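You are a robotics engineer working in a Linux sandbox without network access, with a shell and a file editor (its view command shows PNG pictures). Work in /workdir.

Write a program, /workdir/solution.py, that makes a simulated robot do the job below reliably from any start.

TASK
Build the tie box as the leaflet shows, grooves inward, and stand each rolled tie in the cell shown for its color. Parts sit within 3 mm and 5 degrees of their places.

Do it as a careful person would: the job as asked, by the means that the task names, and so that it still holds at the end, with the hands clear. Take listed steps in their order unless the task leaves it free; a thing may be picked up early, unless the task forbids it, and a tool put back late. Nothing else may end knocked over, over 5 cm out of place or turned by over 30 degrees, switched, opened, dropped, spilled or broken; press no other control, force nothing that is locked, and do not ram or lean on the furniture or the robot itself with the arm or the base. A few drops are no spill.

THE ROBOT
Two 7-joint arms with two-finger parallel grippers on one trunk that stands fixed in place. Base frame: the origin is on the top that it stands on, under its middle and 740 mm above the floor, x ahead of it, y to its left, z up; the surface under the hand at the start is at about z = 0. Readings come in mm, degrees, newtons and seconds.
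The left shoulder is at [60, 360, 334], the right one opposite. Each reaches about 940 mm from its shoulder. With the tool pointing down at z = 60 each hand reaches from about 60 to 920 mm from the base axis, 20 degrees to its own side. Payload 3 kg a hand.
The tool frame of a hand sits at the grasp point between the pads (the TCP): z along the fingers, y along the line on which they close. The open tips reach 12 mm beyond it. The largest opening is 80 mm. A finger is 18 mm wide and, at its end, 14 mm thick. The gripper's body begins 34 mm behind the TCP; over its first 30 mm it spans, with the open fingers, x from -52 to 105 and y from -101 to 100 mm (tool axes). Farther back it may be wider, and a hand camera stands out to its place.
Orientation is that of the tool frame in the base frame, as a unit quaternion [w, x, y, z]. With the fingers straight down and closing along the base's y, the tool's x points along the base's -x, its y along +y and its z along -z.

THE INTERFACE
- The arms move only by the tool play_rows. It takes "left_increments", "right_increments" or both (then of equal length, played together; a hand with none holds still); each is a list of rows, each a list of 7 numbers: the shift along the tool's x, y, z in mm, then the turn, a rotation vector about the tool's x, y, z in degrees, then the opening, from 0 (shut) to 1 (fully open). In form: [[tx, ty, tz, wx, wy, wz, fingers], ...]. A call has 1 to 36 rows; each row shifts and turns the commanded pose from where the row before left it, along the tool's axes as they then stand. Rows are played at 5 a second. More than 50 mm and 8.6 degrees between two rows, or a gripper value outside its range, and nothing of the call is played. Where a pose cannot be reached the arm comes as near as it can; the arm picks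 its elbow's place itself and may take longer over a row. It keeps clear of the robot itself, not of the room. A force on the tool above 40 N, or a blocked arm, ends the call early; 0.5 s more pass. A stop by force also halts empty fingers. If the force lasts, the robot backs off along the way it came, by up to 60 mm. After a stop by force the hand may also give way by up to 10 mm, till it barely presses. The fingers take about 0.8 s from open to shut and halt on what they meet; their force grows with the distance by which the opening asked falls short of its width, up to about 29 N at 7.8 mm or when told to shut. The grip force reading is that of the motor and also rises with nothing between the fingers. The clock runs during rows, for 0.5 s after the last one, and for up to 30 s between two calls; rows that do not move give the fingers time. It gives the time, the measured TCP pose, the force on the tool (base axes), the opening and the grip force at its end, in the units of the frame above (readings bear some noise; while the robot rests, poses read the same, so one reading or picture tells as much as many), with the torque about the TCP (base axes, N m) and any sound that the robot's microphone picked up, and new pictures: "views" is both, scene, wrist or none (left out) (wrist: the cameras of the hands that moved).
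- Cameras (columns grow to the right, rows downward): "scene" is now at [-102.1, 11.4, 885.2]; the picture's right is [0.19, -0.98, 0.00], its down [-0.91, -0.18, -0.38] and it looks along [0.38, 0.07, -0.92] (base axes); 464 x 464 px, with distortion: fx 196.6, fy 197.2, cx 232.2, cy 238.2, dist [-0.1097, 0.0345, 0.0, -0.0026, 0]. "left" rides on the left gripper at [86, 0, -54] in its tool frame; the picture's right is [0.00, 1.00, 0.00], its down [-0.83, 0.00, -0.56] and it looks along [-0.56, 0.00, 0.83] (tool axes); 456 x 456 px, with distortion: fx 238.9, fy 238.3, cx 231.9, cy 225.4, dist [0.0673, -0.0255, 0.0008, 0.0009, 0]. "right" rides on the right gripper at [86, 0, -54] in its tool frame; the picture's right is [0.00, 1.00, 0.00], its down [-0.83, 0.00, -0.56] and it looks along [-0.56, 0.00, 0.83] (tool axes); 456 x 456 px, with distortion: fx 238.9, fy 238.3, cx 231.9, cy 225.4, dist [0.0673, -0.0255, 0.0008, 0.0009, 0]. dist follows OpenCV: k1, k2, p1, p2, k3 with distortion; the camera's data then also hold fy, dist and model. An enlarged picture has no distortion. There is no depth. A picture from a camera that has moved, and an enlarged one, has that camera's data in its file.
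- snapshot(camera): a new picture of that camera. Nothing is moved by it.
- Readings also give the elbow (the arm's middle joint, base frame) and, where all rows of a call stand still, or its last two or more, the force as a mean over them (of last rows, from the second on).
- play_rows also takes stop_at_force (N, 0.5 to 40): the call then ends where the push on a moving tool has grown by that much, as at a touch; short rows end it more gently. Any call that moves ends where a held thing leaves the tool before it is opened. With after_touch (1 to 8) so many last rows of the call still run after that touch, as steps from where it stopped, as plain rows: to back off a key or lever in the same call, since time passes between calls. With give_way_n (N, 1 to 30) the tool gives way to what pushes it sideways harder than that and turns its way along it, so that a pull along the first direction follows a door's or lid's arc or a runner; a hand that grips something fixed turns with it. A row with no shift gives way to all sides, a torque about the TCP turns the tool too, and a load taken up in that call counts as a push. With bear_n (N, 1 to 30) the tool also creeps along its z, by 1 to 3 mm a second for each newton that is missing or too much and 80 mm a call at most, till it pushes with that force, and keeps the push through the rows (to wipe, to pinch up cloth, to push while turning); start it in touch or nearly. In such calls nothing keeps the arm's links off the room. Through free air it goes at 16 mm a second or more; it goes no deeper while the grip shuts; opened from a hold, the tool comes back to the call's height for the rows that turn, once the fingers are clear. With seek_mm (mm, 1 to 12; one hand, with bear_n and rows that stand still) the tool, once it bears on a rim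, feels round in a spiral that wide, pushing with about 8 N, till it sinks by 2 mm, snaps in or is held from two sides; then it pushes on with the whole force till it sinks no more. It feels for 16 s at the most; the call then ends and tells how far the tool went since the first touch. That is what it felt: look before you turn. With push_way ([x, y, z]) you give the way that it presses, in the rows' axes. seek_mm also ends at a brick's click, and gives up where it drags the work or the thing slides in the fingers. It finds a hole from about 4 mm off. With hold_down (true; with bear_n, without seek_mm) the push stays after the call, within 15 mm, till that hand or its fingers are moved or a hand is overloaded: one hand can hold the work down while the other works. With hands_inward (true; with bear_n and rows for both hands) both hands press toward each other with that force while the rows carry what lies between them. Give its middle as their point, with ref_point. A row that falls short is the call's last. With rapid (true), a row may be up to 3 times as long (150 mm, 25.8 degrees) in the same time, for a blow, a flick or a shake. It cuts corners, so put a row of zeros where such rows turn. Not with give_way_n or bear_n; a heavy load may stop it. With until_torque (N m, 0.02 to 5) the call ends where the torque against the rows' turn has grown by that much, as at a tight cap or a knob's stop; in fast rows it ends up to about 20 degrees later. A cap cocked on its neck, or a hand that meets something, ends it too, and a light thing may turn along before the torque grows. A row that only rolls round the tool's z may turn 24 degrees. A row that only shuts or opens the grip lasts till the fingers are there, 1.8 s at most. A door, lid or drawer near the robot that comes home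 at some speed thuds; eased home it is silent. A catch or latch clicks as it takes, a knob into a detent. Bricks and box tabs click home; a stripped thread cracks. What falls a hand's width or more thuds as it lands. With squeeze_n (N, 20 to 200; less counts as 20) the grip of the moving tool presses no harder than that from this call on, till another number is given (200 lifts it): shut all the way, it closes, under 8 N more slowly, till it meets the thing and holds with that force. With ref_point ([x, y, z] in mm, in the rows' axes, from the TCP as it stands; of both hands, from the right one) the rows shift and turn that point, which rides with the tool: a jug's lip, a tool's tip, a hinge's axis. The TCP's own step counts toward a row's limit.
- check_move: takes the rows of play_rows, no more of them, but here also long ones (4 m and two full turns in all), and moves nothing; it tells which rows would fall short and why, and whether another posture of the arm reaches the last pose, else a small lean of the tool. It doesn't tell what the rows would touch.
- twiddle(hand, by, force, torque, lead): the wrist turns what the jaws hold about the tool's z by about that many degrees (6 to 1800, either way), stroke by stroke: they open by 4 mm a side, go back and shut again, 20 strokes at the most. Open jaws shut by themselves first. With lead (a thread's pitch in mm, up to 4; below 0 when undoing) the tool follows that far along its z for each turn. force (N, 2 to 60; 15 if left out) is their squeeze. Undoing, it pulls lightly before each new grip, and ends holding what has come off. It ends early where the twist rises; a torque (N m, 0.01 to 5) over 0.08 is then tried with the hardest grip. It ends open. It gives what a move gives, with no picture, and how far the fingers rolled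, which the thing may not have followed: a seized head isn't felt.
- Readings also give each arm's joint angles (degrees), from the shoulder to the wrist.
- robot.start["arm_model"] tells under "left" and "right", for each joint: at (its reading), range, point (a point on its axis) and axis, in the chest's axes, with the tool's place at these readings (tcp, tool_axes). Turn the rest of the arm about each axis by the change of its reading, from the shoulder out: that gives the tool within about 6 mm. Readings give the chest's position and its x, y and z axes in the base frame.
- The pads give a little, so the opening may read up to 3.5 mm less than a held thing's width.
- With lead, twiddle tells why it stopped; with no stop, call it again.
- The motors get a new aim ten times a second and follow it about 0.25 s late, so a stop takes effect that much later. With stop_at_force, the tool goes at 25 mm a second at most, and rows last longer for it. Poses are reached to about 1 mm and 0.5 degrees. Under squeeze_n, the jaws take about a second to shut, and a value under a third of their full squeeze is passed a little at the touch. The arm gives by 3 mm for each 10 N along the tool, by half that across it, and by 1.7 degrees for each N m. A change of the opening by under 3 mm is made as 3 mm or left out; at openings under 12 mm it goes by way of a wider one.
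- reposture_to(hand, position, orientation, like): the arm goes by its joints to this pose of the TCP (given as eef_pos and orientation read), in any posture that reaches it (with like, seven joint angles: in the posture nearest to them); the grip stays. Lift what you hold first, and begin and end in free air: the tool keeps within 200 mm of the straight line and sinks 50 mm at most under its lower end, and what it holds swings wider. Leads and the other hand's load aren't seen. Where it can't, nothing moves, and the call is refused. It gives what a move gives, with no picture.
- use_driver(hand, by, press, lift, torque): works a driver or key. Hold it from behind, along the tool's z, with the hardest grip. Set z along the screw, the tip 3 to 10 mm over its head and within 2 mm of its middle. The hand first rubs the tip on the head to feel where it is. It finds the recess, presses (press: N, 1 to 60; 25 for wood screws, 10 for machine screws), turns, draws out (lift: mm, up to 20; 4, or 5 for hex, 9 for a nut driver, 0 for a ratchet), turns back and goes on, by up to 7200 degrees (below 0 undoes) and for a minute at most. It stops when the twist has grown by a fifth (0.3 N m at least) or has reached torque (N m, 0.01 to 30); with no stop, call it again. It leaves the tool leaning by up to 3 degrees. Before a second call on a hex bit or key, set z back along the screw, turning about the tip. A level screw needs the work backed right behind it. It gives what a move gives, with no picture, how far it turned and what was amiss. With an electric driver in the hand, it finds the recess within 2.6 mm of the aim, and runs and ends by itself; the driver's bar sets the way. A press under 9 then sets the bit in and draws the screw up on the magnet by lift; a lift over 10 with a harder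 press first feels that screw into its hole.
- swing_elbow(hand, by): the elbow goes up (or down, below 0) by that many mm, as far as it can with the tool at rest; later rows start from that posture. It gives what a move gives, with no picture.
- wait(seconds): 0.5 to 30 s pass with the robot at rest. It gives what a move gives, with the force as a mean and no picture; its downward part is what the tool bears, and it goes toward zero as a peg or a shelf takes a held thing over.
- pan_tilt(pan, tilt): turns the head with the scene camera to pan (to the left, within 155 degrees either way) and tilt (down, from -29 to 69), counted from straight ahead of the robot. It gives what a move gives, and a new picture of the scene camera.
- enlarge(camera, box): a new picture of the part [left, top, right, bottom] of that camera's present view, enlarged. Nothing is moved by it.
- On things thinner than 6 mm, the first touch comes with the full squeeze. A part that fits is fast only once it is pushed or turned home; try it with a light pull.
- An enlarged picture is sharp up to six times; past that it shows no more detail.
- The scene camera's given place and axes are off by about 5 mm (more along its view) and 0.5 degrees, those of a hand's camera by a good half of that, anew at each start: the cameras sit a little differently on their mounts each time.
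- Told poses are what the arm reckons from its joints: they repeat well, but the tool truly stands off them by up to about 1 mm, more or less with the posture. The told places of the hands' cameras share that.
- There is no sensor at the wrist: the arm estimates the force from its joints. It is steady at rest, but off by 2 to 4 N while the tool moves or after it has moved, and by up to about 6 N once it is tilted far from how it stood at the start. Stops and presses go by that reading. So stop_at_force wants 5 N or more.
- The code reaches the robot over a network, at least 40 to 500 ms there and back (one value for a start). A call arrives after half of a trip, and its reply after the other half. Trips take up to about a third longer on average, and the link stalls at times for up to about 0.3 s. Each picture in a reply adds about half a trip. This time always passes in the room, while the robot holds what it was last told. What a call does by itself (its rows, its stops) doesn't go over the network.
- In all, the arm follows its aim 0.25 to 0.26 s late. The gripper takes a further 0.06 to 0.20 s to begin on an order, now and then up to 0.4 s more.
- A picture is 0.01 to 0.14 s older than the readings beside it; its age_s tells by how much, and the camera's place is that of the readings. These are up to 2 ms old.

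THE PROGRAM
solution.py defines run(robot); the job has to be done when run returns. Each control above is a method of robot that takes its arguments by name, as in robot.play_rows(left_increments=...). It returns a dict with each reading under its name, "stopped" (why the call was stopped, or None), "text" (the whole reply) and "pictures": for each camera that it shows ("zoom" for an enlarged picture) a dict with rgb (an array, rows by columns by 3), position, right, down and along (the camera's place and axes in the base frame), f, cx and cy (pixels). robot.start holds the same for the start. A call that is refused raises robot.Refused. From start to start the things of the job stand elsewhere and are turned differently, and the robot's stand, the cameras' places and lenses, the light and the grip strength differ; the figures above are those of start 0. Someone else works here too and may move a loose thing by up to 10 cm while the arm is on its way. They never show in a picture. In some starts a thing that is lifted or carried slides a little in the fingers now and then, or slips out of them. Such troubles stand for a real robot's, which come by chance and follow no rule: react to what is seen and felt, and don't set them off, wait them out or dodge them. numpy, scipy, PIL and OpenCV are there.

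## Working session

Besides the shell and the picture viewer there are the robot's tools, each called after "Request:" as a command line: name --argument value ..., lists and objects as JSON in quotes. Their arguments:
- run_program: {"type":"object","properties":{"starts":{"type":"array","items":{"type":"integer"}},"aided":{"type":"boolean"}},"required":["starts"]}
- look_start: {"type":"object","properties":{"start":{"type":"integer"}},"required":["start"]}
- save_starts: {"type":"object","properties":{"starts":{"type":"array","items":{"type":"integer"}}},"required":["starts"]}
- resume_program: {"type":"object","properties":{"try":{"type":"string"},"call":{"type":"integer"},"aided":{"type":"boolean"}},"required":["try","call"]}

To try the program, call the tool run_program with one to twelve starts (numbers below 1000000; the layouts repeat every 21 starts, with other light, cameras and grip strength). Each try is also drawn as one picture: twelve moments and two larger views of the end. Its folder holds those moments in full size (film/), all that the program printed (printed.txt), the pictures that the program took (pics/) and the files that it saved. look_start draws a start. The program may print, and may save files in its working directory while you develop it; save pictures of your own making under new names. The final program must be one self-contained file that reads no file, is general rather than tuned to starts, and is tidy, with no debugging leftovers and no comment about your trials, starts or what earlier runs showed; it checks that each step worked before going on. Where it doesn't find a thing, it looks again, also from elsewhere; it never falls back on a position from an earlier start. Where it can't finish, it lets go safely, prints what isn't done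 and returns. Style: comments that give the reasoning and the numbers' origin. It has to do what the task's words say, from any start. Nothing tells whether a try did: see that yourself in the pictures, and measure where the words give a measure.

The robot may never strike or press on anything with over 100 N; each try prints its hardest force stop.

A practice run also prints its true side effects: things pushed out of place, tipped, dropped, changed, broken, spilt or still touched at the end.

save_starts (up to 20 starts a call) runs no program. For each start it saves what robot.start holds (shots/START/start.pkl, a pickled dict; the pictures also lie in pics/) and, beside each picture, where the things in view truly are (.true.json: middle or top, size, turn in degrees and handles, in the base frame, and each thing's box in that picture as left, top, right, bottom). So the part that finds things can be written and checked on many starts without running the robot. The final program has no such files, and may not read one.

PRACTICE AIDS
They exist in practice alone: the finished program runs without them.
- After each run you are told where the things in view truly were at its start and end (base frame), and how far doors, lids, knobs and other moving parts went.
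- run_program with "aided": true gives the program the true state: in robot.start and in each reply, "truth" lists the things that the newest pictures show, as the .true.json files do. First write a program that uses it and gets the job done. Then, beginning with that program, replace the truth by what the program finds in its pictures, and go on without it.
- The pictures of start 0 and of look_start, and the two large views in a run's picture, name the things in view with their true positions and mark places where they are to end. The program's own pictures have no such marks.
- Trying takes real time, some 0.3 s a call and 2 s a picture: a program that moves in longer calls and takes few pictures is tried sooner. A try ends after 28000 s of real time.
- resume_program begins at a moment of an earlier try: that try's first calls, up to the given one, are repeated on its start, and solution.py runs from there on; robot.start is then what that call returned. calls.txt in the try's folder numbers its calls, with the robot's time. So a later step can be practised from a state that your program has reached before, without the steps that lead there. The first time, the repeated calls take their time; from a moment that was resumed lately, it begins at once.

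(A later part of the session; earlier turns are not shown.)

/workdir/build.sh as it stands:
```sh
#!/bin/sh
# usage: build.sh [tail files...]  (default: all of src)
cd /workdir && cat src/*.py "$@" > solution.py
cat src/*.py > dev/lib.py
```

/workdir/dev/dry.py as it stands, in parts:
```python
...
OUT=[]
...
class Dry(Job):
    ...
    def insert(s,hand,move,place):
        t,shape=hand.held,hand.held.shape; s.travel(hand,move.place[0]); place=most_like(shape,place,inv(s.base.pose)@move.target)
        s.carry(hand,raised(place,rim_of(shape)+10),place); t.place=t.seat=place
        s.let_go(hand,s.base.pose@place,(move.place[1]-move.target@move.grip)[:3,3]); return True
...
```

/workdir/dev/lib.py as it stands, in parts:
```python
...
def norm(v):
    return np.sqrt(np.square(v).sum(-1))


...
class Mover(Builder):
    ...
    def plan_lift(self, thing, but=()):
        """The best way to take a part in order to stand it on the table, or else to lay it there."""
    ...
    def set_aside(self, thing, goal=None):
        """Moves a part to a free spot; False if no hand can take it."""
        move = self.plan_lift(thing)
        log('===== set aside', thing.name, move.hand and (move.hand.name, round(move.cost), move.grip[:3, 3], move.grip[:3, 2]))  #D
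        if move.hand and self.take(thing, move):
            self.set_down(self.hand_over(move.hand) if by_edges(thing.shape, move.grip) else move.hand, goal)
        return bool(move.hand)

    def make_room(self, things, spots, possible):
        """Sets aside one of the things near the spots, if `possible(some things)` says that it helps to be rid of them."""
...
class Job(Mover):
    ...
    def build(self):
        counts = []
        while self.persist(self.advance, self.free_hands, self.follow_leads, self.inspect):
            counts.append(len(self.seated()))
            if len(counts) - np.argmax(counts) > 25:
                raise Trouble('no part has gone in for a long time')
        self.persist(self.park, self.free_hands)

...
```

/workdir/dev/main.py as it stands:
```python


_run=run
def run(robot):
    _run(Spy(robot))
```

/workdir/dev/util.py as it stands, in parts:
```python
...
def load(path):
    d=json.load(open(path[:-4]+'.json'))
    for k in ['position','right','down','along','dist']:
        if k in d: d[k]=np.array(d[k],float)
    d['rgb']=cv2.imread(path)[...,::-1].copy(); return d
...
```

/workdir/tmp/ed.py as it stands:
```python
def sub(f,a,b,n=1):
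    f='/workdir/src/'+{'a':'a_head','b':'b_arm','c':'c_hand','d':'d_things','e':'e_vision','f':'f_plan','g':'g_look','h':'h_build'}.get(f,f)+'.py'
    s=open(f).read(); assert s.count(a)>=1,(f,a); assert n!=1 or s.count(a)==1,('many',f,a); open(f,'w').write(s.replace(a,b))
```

```bash
cd /workdir && head -c 6000 tmp/dry/0.15_1_0.txt | cut -c1-200; echo; echo ......; tail -40 tmp/dry/0.15_1_9.txt | cut -c1-200
```

```text
===== slide [108.5  73.    0. ] [ 24.65 -34.01   0.  ]
===== set aside white tie ('left', 1, array([ 0.,  0., 66.]), array([ 0.,  0., -1.]))
===== set down white tie left [540. 380.] -30.00000000000003 tilt 0
down [ 0.  0. -6.] [0. 0. 0.]
===== slide [108.5  73.    0. ] [ 24.65 -34.01   0.  ]
===== corner post right 1 lean 0 [ 0.  0. 51.] [108.5  73. ] [  14.    4.    2.  155.   -0.   21. -155.] [ 58.  10.  -5. 142.   2.  28. -41.]
LANDS corner post [ 507.26 -171.34] tilt 90 yaw 85
TROUBLE Traceback (most recent call last):
  File "/workdir/dev/lib.py", line 1499, in go
    hand.reposture(posture)
    ~~~~~~~~~~~~~~^^^^^^^^^
  File "/workdir/dev/dry.py", line 32, in hrep
    self.q=a+(q-a)*j.rnd.random(); self.pose=self.aim=self.arm.tool(self.q); j.drop(self); raise Trouble('left the tool')
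                                                                                           ^^^^^^^^^^^^^^^^^^^^^^^^^^^^^^
lib.Trouble: left the tool

left the tool; looking again
DROPPED corner post [ 486.2  -157.43  140.05]
===== set aside corner post None
===== set aside green tie ('left', 1, array([ 0.,  0., 66.]), array([ 0.,  0., -1.]))
===== set down green tie left [540. 560.] -120.00000000000001 tilt 0
down [ 0.  0. -6.] [0. 0. 0.]
===== set aside corner post None
===== set aside purple tie ('left', 0, array([ 0.,  0., 66.]), array([ 0.,  0., -1.]))
===== set down purple tie left [ 340. -160.] 29.999999999999996 tilt 0
down [ 0.  0. -6.] [0. 0. 0.]
===== set aside corner post None
===== set aside purple tie ('left', 0, array([ 0.,  0., 66.]), array([ 0.,  0., -1.]))
===== set down purple tie left [ 340. -160.] 29.999999999999996 tilt 0
down [ 0.  0. -6.] [0. 0. 0.]
===== set aside corner post None
===== set aside purple tie ('left', 0, array([ 0.,  0., 66.]), array([ 0.,  0., -1.]))
===== set down purple tie left [ 340. -160.] 29.999999999999996 tilt 0
down [ 0.  0. -6.] [0. 0. 0.]
===== set aside corner post None
===== set aside purple tie ('left', 0, array([ 0.,  0., 66.]), array([ 0.,  0., -1.]))
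===== set down purple tie left [ 340. -160.] 29.999999999999996 tilt 0
down [ 0.  0. -6.] [0. 0. 0.]
===== set aside corner post None
===== set aside purple tie ('left', 0, array([ 0.,  0., 66.]), array([ 0.,  0., -1.]))
===== set down purple tie left [ 340. -160.] 29.999999999999996 tilt 0
down [ 0.  0. -6.] [0. 0. 0.]
===== set aside corner post None
===== set aside purple tie ('left', 0, array([ 0.,  0., 66.]), array([ 0.,  0., -1.]))
===== set down purple tie left [ 340. -160.] 29.999999999999996 tilt 0
down [ 0.  0. -6.] [0. 0. 0.]
===== set aside corner post None
===== set aside purple tie ('left', 0, array([ 0.,  0., 66.]), array([ 0.,  0., -1.]))
===== set down purple tie left [ 340. -160.] 29.999999999999996 tilt 0
down [ 0.  0. -6.] [0. 0. 0.]
===== set aside corner post None
===== set aside purple tie ('left', 0, array([ 0.,  0., 66.]), array([ 0.,  0., -1.]))
===== set down purple tie left [ 340. -160.] 29.999999999999996 tilt 0
down [ 0.  0. -6.] [0. 0. 0.]
===== set aside corner post None
===== set aside purple tie ('left', 0, array([ 0.,  0., 66.]), array([ 0.,  0., -1.]))
===== set down purple tie left [ 340. -160.] 29.999999999999996 tilt 0
down [ 0.  0. -6.] [0. 0. 0.]
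===== set aside corner post None
===== set aside purple tie ('left', 0, array([ 0.,  0., 66.]), array([ 0.,  0., -1.]))
===== set down purple tie left [ 340. -160.] 29.999999999999996 tilt 0
down [ 0.  0. -6.] [0. 0. 0.]
===== set aside corner post None
===== set aside purple tie ('left', 0, array([ 0.,  0., 66.]), array([ 0.,  0., -1.]))
===== set down purple tie left [ 340. -160.] 29.999999999999996 tilt 0
LANDS purple tie [ 364.02 -154.56] tilt 0 yaw 145
TROUBLE Traceback (most recent call last):
  File "/workdir/dev/lib.py", line 1499, in go
    hand.reposture(posture)
    ~~~~~~~~~~~~~~^^^^^^^^^
  File "/workdir/dev/dry.py", line 32, in hrep
    self.q=a+(q-a)*j.rnd.random(); self.pose=self.aim=self.arm.tool(self.q); j.drop(self); raise Trouble('left the tool')
                                                                                           ^^^^^^^^^^^^^^^^^^^^^^^^^^^^^^
lib.Trouble: left the tool

left the tool; looking again
DROPPED purple tie [ 340.05 -160.09  124.35]
===== set aside corner post None
===== set aside purple tie ('left', 0, array([ 0.,  0., 66.]), array([ 0.,  0., -1.]))
===== set down purple tie left [ 340. -160.] 29.999999999999996 tilt 0
down [ 0.  0. -6.] [0. 0. 0.]
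===== set aside corner post None
===== set aside purple tie ('left', 0, array([ 0.,  0., 66.]), array([ 0.,  0., -1.]))
===== set down purple tie left [ 340. -160.] 29.999999999999996 tilt 0
down [ 0.  0. -6.] [0. 0. 0.]
===== set aside corner post None
===== set aside purple tie ('left', 0, array([ 0.,  0., 66.]), array([ 0.,  0., -1.]))
===== set down purple tie left [ 340. -160.] 29.999999999999996 tilt 0
down [ 0.  0. -6.] [0. 0. 0.]
===== set aside corner post None
===== set aside purple tie ('left', 0, array([ 0.,  0., 66.]), array([ 0.,  0., -1.]))
===== set down purple tie left [ 340. -160.] 29.999999999999996 tilt 0
down [ 0.  0. -6.] [0. 0. 0.]
===== set aside corner post None
===== set aside purple tie ('left', 0, array([ 0.,  0., 66.]), array([ 0.,  0., -1.]))
===== set down purple tie left [ 340. -160.] 29.999999999999996 tilt 0
down [ 0.  0. -6.] [0. 0. 0.]
===== set aside corner post None
===== set aside purple tie ('left', 0, array([ 0.,  0., 66.]), array([ 0.,  0., -1.]))
===== set down purple tie left [ 340. -160.] 29.999999999999996 tilt 0
down [ 0.  0. -6.] [0. 0. 0.]
===== set aside corner post None
===== set aside purple tie ('left', 0, array([ 0.,  0., 66.]), array([ 0.,  0., -1.]))
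===== set down purple tie left [ 340. -160.] 29.999999999999996 tilt 0
down [ 0.  0. -6.] [0. 0. 0.]
===== set aside corner post None
===== set aside purple tie ('left', 0, array([ 0.,  0., 66.]), array([ 0.,  0., -1.]))
===== set down purple tie left [ 340. -160.] 29.999999999999996 tilt 0
down [ 0.  0. -6.] [0. 0. 0

......
    raise Trouble(f'cannot reach the {part.name}')
lib.Trouble: cannot reach the purple tie

cannot reach the purple tie; looking again
===== set aside purple tie None
===== shove purple tie None
===== shove purple tie None
TROUBLE Traceback (most recent call last):
  File "/workdir/dev/lib.py", line 2592, in advance
    self.clear_away(astray[0], self.base.pose @ places[0] if astray[0].name == name else None)
    ~~~~~~~~~~~~~~~^^^^^^^^^^^^^^^^^^^^^^^^^^^^^^^^^^^^^^^^^^^^^^^^^^^^^^^^^^^^^^^^^^^^^^^^^^^
  File "/workdir/dev/lib.py", line 2423, in clear_away
    raise Trouble(f'cannot reach the {part.name}')
lib.Trouble: cannot reach the purple tie

cannot reach the purple tie; looking again
===== set aside purple tie None
===== shove purple tie None
===== shove purple tie None
TROUBLE Traceback (most recent call last):
  File "/workdir/dev/lib.py", line 2592, in advance
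    self.clear_away(astray[0], self.base.pose @ places[0] if astray[0].name == name else None)
    ~~~~~~~~~~~~~~~^^^^^^^^^^^^^^^^^^^^^^^^^^^^^^^^^^^^^^^^^^^^^^^^^^^^^^^^^^^^^^^^^^^^^^^^^^^
  File "/workdir/dev/lib.py", line 2423, in clear_away
    raise Trouble(f'cannot reach the {part.name}')
lib.Trouble: cannot reach the purple tie

cannot reach the purple tie; looking again
===== set aside purple tie None
===== shove purple tie None
===== shove purple tie None
TROUBLE Traceback (most recent call last):
  File "/workdir/dev/lib.py", line 2592, in advance
    self.clear_away(astray[0], self.base.pose @ places[0] if astray[0].name == name else None)
    ~~~~~~~~~~~~~~~^^^^^^^^^^^^^^^^^^^^^^^^^^^^^^^^^^^^^^^^^^^^^^^^^^^^^^^^^^^^^^^^^^^^^^^^^^^
  File "/workdir/dev/lib.py", line 2423, in clear_away
    raise Trouble(f'cannot reach the {part.name}')
lib.Trouble: cannot reach the purple tie

cannot reach the purple tie; looking again
```

```bash
cd /workdir && grep -E "=====|LANDS" tmp/dry/0.15_1_9.txt | cut -c1-160 | head -70
```

```text
===== corner post left 0 lean 0 [ 0.  0. 51.] [-108.5  -73. ] [  55.   38.    1.   97.   -1.   44. -137.] [ 72.   5.  -1. 150.   0.  26.  76.]
LANDS corner post [ 388.89 -183.09] tilt 90 yaw -163
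===== set aside corner post ('right', 345, array([-5.,  0., 10.]), array([ 1., -0., -0.]))
===== set down corner post right [354.02 215.  ] -30.00000000000003 tilt 90
===== set aside corner post ('left', 45, array([-4.64,  0.  , 48.87]), array([ 0.93, -0.  , -0.37]))
===== set down corner post left [520. 480.] -90.00000000000001 tilt 0
===== corner post left 0 lean 0 [ 0.  0. 51.] [-108.5  -73. ] [ 71.  17.  -1. 135.   0.  28. -38.] [ 72.   5.  -1. 150.   0.  26.  76.]
===== corner post left 1 lean 0 [ 0.  0. 51.] [108.5  73. ] [ -17.   12.    2.  142.   -1.   25. -104.] [  44.    3.   -8.  152.    1.   25. -140.]
===== corner post left 6 lean 0 [ 0.  0. 51.] [108.5 -73. ] [  68.   47.   -2.   82.    1.   51. -113.] [ 50.  17.  -2. 131.   1.  32. -38.]
===== corner post right 153 lean 50 [ 0.   0.  55.6] [-108.5   73. ] [102.  59. -82. 169.  45.  84. -53.] [ 63.  23.  -3. 123.  42.  74.  28.]
===== long wall right 79 lean 0 [30.  0. 40.] [ 0. 73.] [ 40.  63.  47.  70. -46.  65. -65.] [ 65.  12.   1. 137.  -0.  31.  61.]
===== long wall left 63 lean 30 [-2.  0. 40.] [  0. -73.] [  7.  -8.  -9. 166. -18.  51. -11.] [ 53.  16.  -2. 130.  31.  56.  34.]
===== short wall right 43 lean 0 [19.5  0.  40. ] [108.5   0. ] [ 66.  39.   7.  96.  -6.  45. 100.] [ 48.  18.   2. 129.  -1.  34. -44.]
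===== short wall right 37 lean 0 [-19.5   0.   40. ] [-108.5    0. ] [ 60.  35.  16. 104. -14.  43. -71.] [ 62.   2.   9. 153.  -1.  26. -23.]
===== long divider right 21 lean 0 [-20.5   0.   36. ] [0. 0.] [ 47.  51.  32.  84. -30.  54. -68.] [ 61.   6.  -1. 148.   0.  26.  55.]
LANDS long divider [304.   230.01] tilt 90 yaw 65
===== set aside long divider None
===== shove long divider ('right', array([304.  , 230.01,  17.  ]), array([ 0.,  0., -1.]), (array([99.66,  8.27,  0.  ]), True))
===== set aside long divider ('right', 79, array([ 8.59, 11.2 , 23.  ]), array([ 0., -1.,  0.]))
===== hand over right 85 [ 47.79  30.78  -4.33  98.83  14.11 109.57 100.  ] [ 69.49 -18.92  -2.94 152.77 -37.8   56.48  31.  ] [277.71  43.03 251.18]
===== set down long divider left [520. 460.] 59.99999999999999 tilt 0
===== long divider left 2 lean 0 [-20.5   0.   36. ] [0. 0.] [ -14.   15.    0.  140.   -0.   25. -134.] [  69.    3.  -17.  152.    2.   25. -125.]
===== cross divider right 35 lean 0 [-27.   0.  36.] [35.5  0. ] [ 71.  29.   1. 115.  -0.  36. -83.] [ 60.   8.  -7. 145.   2.  27. -44.]
===== cross divider right 23 lean 0 [-15.   0.  36.] [-35.5   0. ] [ 79.  25.  -2. 121.   2.  34. -80.] [ 61.   6.   1. 147.  -0.  27. -32.]
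===== green tie right 19 lean 0 [ 0.  0. 66.] [-71.   35.5] [ -9.   3.   6. 153.  -1.  24.  28.] [104.  -1. -36. 146.  -1.  35. -71.]
===== purple tie left 52 lean 20 [ 0.    0.   68.05] [ 0.  35.5] [  79.   23.    0.  129.  -18.    8. -155.] [ 49.  -3.   0. 145.   4.  58.   7.]
LANDS purple tie [440.44 139.94] tilt 90 yaw -26
===== set aside purple tie None
===== shove purple tie None
===== shove purple tie None
===== set aside purple tie None
===== shove purple tie None
===== shove purple tie None
===== set aside purple tie None
===== shove purple tie None
===== shove purple tie None
===== set aside purple tie None
===== shove purple tie None
===== shove purple tie None
===== set aside purple tie None
===== shove purple tie None
===== shove purple tie None
===== set aside purple tie None
===== shove purple tie None
===== shove purple tie None
===== set aside purple tie None
===== shove purple tie None
===== shove purple tie None
===== set aside purple tie None
===== shove purple tie None
===== shove purple tie None
===== set aside purple tie None
===== shove purple tie None
===== shove purple tie None
===== set aside purple tie None
===== shove purple tie None
===== shove purple tie None
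===== set aside purple tie None
===== shove purple tie None
===== shove purple tie None
===== set aside purple tie None
===== shove purple tie None
===== shove purple tie None
===== set aside purple tie None
===== shove purple tie None
===== shove purple tie None
===== set aside purple tie None
===== shove purple tie None
===== shove purple tie None
```

```bash
cd /workdir && ls dev tmp | head -150; python - <<'E'
import pickle,numpy as np
np.set_printoptions(precision=1,suppress=True)
d=pickle.load(open('tmp/dry/0.15_1_9.pkl','rb'))
for n,T,p,s in d['things']: print(n,T[:3,3],round(np.degrees(np.arctan2(T[1,0],T[0,0]))),p is not None)
E
```

```text
dev:
draw.py
drill.py
drop.py
dry.py
exp1.py
exp2.py
exp3.py
exp4.py
exp5.py
exp_creep.py
exp_torque.py
explib.py
kin0.py
layouts.pkl
lib.py
log.py
main.py
mkresume.py
replay.py
resume.py
truth.py
util.py

tmp:
a.png
a.py
b.png
body.py
body1.txt
body2.py
body3.py
body4.py
cal.py
chk.py
col.py
creep.py
cross.py
d0.txt
d1.txt
d2.txt
det.py
dot.py
dry
dry.sh
e1.py
e2.py
e3.py
e4.py
e5.py
e6.py
e7.py
e8.py
ed.py
ends.pkl
ends.py
ends2.py
ends3.py
f1.py
f1.txt
f2.py
f2.txt
f2_0.pkl
f2_1.pkl
f3.py
f4.py
f5.py
f6.py
f7.py
f_005_right.png
f_006_zoom.png
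f_008_right.png
f_009_zoom.png
f_012_zoom.png
f_013_left.png
f_017_right.png
f_018_right.png
fa.txt
fall2.py
fb.txt
feas.py
feas2.py
fin.py
final_solution.py
flip.py
g.sh
gaps.py
k.py
lay.py
leaf.py
list.py
load.py
low.py
low2.py
lowstat.py
lowstat2.py
m.png
m.py
m0.png
m1.png
m1.py
mast2.py
mont.py
mos.py
o.txt
o1
o1.txt
o2
o2.txt
o29.txt
o32.txt
o35.txt
o73.txt
o_000_scene.png
o_005_right.png
o_017_right.png
peck.py
pics.py
piv.py
probe.py
r1.png
r2.png
r3.png
r3_12.png
r3_32.png
r4.png
r5.png
r6.png
res.py
res2.py
res3.py
routes.py
routes2.py
s35.py
s41.png
s41.py
s41b.py
s41c.py
s98.py
slide.py
sol_043.py
src_019
src_020
src_021
src_022
src_024
src_mid
steady.py
stub.py
t.py
leaflet [499.9  68.3  -0. ] -89 False
base [303.   28.7   0. ] 5 False
rack [257.  292.9   0. ] -25 False
red tie [ 496.4 -274.2    0. ] 0 False
blue tie [ 347.4 -155.     0. ] 0 False
yellow tie [ 279.9 -338.6    0. ] 0 False
white tie [ 442.2 -495.6    0. ] 0 False
corner post [201.3 -53.4  18. ] 5 True
corner post [404.7 110.9  18. ] -175 True
corner post [417.5 -34.5  18. ] 95 True
corner post [188.6  92.   18. ] -85 True
long wall [296.7 101.5  18. ] -175 True
long wall [309.4 -44.   18. ] 5 True
short wall [411.1  38.2  18. ] 95 True
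short wall [194.9  19.3  18. ] -85 True
long divider [303.   28.7  18. ] -175 True
cross divider [338.4  31.8  18. ] 95 True
cross divider [267.7  25.6  18. ] -85 True
green tie [229.2  57.9  18. ] 140 True
purple tie [474.1 123.5  26. ] -26 False
```

```bash
cd /workdir && cat > tmp/dry1.py <<'E'
import sys,signal
sys.path.insert(0,'/workdir/dev')
import dry
from dry import *
def h(*a): raise KeyboardInterrupt
signal.signal(signal.SIGALRM,h); signal.alarm(int(sys.argv[4]))
j=Dry(int(sys.argv[3]),float(sys.argv[1]),int(sys.argv[2]))
try: j.build()
except BaseException as e: print(traceback.format_exc()[-3500:])
print('\n'.join(l[:160] for l in OUT if '=====' in l or 'LANDS' in l))
E
OMP_NUM_THREADS=1 python tmp/dry1.py 0.15 1 14 100 | tail -90
```

```text
Traceback (most recent call last):
  File "/workdir/tmp/dry1.py", line 8, in <module>
    try: j.build()
         ~~~~~~~^^
  File "/workdir/dev/lib.py", line 2638, in build
    while self.persist(self.advance, self.free_hands, self.follow_leads, self.inspect):
          ~~~~~~~~~~~~^^^^^^^^^^^^^^^^^^^^^^^^^^^^^^^^^^^^^^^^^^^^^^^^^^^^^^^^^^^^^^^^
  File "/workdir/dev/lib.py", line 2624, in persist
    return step()
  File "/workdir/dev/lib.py", line 2592, in advance
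    self.clear_away(astray[0], self.base.pose @ places[0] if astray[0].name == name else None)
    ~~~~~~~~~~~~~~~^^^^^^^^^^^^^^^^^^^^^^^^^^^^^^^^^^^^^^^^^^^^^^^^^^^^^^^^^^^^^^^^^^^^^^^^^^^
  File "/workdir/dev/lib.py", line 2419, in clear_away
    or self.make_room(others, [part.spot], lambda but: self.plan_shove(part, but)) or self.shove(part, anyhow=True))
       ~~~~~~~~~~~~~~^^^^^^^^^^^^^^^^^^^^^^^^^^^^^^^^^^^^^^^^^^^^^^^^^^^^^^^^^^^^^
  File "/workdir/dev/lib.py", line 2407, in make_room
    if not possible(gone + [thing]):
           ~~~~~~~~^^^^^^^^^^^^^^^^
  File "/workdir/dev/lib.py", line 2419, in <lambda>
    or self.make_room(others, [part.spot], lambda but: self.plan_shove(part, but)) or self.shove(part, anyhow=True))
                                                       ~~~~~~~~~~~~~~~^^^^^^^^^^^
  File "/workdir/dev/lib.py", line 2356, in plan_shove
    starts = list(itertools.compress(starts, space.hand_gap(frame(shift) @ [start for _, start in starts]) > 1))
                                             ~~~~~~~~~~~~~~^^^^^^^^^^^^^^^^^^^^^^^^^^^^^^^^^^^^^^^^^^^^^^^
  File "/workdir/dev/lib.py", line 332, in hand_gap
    return self.gap(*self.tool_spheres(T, with_load), self.things)
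           ~~~~~~~~^^^^^^^^^^^^^^^^^^^^^^^^^^^^^^^^^^^^^^^^^^^^^^^
  File "/workdir/dev/lib.py", line 317, in gap
    gaps = np.minimum(gaps, (solid.distance(centres) - radii).min(-1))
                             ~~~~~~~~~~~~~~^^^^^^^^^
  File "/workdir/dev/lib.py", line 105, in distance
    d = np.abs((points - self.middle) @ self.pose[:3, :3]) - self.half
        ~~~~~~^^^^^^^^^^^^^^^^^^^^^^^^^^^^^^^^^^^^^^^^^^^^
  File "/workdir/tmp/dry1.py", line 5, in h
    def h(*a): raise KeyboardInterrupt
               ^^^^^^^^^^^^^^^^^^^^^^^
KeyboardInterrupt

===== slide [108.5 -73.    0. ] [-13.8  -99.04   0.  ]
===== corner post left 1 lean 0 [ 0.  0. 51.] [108.5  73. ] [  65.   41.    1.   93.   -1.   46. -116.] [ 43.   9.   5. 143.  -2.  28. -26.]
LANDS corner post [ 317.57 -266.87] tilt 90 yaw 169
===== set aside corner post ('left', 40, array([ 0.  ,  4.64, 48.87]), array([-0.  , -0.93, -0.37]))
===== set down corner post left [ 340. -320.] -59.99999999999999 tilt 0
===== corner post right 8 lean 0 [ 0.  0. 51.] [-108.5  -73. ] [ -31.   13.   63.  152.  -30.   24. -194.] [ 78.  20.   0. 127.  -0.  34. -26.]
===== corner post left 11 lean 0 [ 0.  0. 51.] [108.5  73. ] [  64.   49.    5.   79.   -5.   53. -170.] [ 43.   9.   5. 143.  -2.  28. -26.]
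===== corner post left 71 lean 30 [ 0.  0. 54.] [108.5 -73. ] [ 92.  -4. -13. 164.  68.  31.  40.] [ 68.  15.   0. 130.  -4.  65.  -5.]
===== corner post left 75 lean 30 [ 0.  0. 54.] [-108.5   73. ] [ 48.  28.  43. 135.  43.   2.  94.] [ 28.  -5.  -8. 158.  20.  53.  19.]
===== long wall left 56 lean 0 [16.  0. 40.] [ 0. 73.] [ 54.  26. -90. 160.  55.  32.  91.] [ 46.  -6.  -7. 163.  -2.  23. -35.]
===== long wall left 51 lean 20 [-16.   0.  40.] [  0. -73.] [-39.  -5.  -5. 163. -24.  39. -26.] [ 60.  -8.   5. 161.  -5.  47.  -8.]
LANDS long wall [301.55 328.33] tilt 90 yaw -11
===== set aside long wall ('right', 103, array([72. , -9.2, 25. ]), array([0., 1., 0.]))
===== hand over right 86 [  15.92   -4.57   54.85  150.77  -62.28   67.29 -125.  ] [ 43.59  13.96   1.8  109.69   7.24  85.47 -77.  ] [392.32 -12.89 254.64]
LANDS long wall [312.1 280.9] tilt 90 yaw 18
===== set aside long wall ('right', 89, array([36. , -9.2, 25. ]), array([0., 1., 0.]))
===== hand over right 84 [  65.53    2.47    4.52  144.17  -64.93   70.61 -125.  ] [ 40.88  12.59   1.06 111.56   5.74  85.33 -80.  ] [410.32  18.29 254.64]
===== set down long wall left [ 440. -180.] -149.99999999999997 tilt 0
===== long wall right 1 lean 0 [16.  0. 40.] [  0. -73.] [ 26.   4.  -1. 155.   0.  20.  -5.] [ 62.   5.   8. 148.  -2.  27. -32.]
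===== short wall left 93 lean 0 [19.5  0.  40. ] [108.5   0. ] [ -86.   15.   68.  152.  148.  -26. -173.] [ 46.   5.   8. 147.  -2.  27.  70.]
===== short wall left 125 lean 10 [19.5  0.  40. ] [-108.5    0. ] [-10. -13. -26. 171. -24.  31. -17.] [ 86.  -2. -24. 160. 152. -23. 103.]
===== long divider left 51 lean 20 [-20.5   0.   36. ] [0. 0.] [-40.  -8.   0. 167. -23.  37. -23.] [ 58.  -4.  -5. 158. -12.  46. -14.]
===== cross divider left 94 lean 0 [15.  0. 36.] [35.5  0. ] [ -77.   11.   74.  157.  150.  -22. -158.] [ 38.  -3.  14. 160.   2.  23.  64.]
LANDS cross divider [126.88 226.4 ] tilt 90 yaw 12
===== set aside cross divider None
===== shove cross divider None
===== shove cross divider ('right', array([216.86, 245.58,  13.7 ]), array([ 0.,  0., -1.]), (array([-29.34,  -6.25,   0.  ]), False))
===== set aside cross divider None
===== shove cross divider None
===== shove cross divider ('right', array([ 95.59, 219.73,  18.25]), array([-0.05,  0.25, -0.97]), (array([29.34,  6.25,  0.  ]), True))
===== set aside cross divider None
===== shove cross divider None
===== shove cross divider ('right', array([124.93, 225.98,  18.25]), array([-0.05,  0.25, -0.97]), (array([-29.34,  -6.25,   0.  ]), True))
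===== set aside cross divider None
===== shove cross divider None
===== shove cross divider ('right', array([ 95.59, 219.73,  18.25]), array([-0.05,  0.25, -0.97]), (array([29.34,  6.25,  0.  ]), True))
===== set aside cross divider None
===== shove cross divider None
```

```bash
cd /workdir/tmp && cat > e9.py <<'E'
from ed import sub
sub('i_job','''        self.kept_free, gone = self.kept_free + spots, []
        for thing in sorted(things, key=lambda thing: norm(thing.spot - np.array(spots)).min())[:5]:
            others = [other for other in things if other is not thing]
            if not possible(gone + [thing]):
                gone.append(thing)
            elif self.set_aside(thing) or self.make_room(others, [thing.spot], lambda but: self.plan_lift(thing, but).hand):
                return True
        return False
''','''        gone = []
        for thing in sorted(things, key=lambda thing: norm(thing.spot - np.array(spots)).min())[:5]:
            if not possible(gone + [thing]):
                gone.append(thing)
                continue
            self.kept_free += spots + [thing.spot]
            others = [other for other in things if other is not thing]
            if self.set_aside(thing) or self.make_room(others, [thing.spot], lambda but: self.plan_lift(thing, but).hand):
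                return True
        return False
''')
E
python e9.py && cd .. && ./build.sh dev/log.py dev/main.py && export OMP_NUM_THREADS=1 && (timeout 300 python dev/dry.py 0.15 1 0 16 18 & timeout 300 python dev/dry.py 0.15 1 20 7; wait)
```

```text
0 ok | drops 2 aside 6 slide 2 shove 0 trouble 0 sum 677 [] [' 24.65 -34.01   0.  '] 33s
20 ok | drops 0 aside 1 slide 2 shove 0 trouble 0 sum 771 [120] ['  64.91 -146.24    0.  '] 53s
16 ok | drops 1 aside 4 slide 5 shove 0 trouble 0 sum 624 [] [' -5.69 -29.46   0.  '] 30s
7 ok | drops 2 aside 8 slide 6 shove 0 trouble 0 sum 901 [112] [' 21.56 -20.86   0.  '] 41s
18 ok | drops 2 aside 1 slide 1 shove 0 trouble 0 sum 907 [115, 114] ['-13.63 -39.73   0.  '] 37s
```

```bash
cd /workdir/tmp && cat > e9.py <<'E'
from ed import sub
sub('i_job','''        gone = []
        for thing in sorted(things, key=lambda thing: norm(thing.spot - np.array(spots)).min())[:5]:
            if not possible(gone + [thing]):
                gone.append(thing)
                continue
            self.kept_free += spots + [thing.spot]
''','''        self.kept_free, gone = self.kept_free + spots, []
        for thing in sorted(things, key=lambda thing: norm(thing.spot - np.array(spots)).min())[:5]:
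            if not possible(gone + [thing]):
                gone.append(thing)
                continue
            self.kept_free.append(thing.spot)
''')
E
python e9.py && cd .. && ./build.sh dev/log.py dev/main.py && export OMP_NUM_THREADS=1 && (timeout 300 python dev/dry.py 0.15 1 0 16  & timeout 300 python dev/dry.py 0 0 20 7; wait)
```

```text
0 ok | drops 2 aside 6 slide 2 shove 0 trouble 0 sum 677 [] [' 24.65 -34.01   0.  '] 33s
20 ok | drops 0 aside 1 slide 2 shove 0 trouble 0 sum 769 [114] ['  64.91 -146.24    0.  '] 53s
16 ok | drops 1 aside 4 slide 5 shove 0 trouble 0 sum 624 [] [' -5.69 -29.46   0.  '] 31s
7 ok | drops 0 aside 4 slide 6 shove 0 trouble 0 sum 679 [115] [' 21.56 -20.86   0.  '] 32s
```

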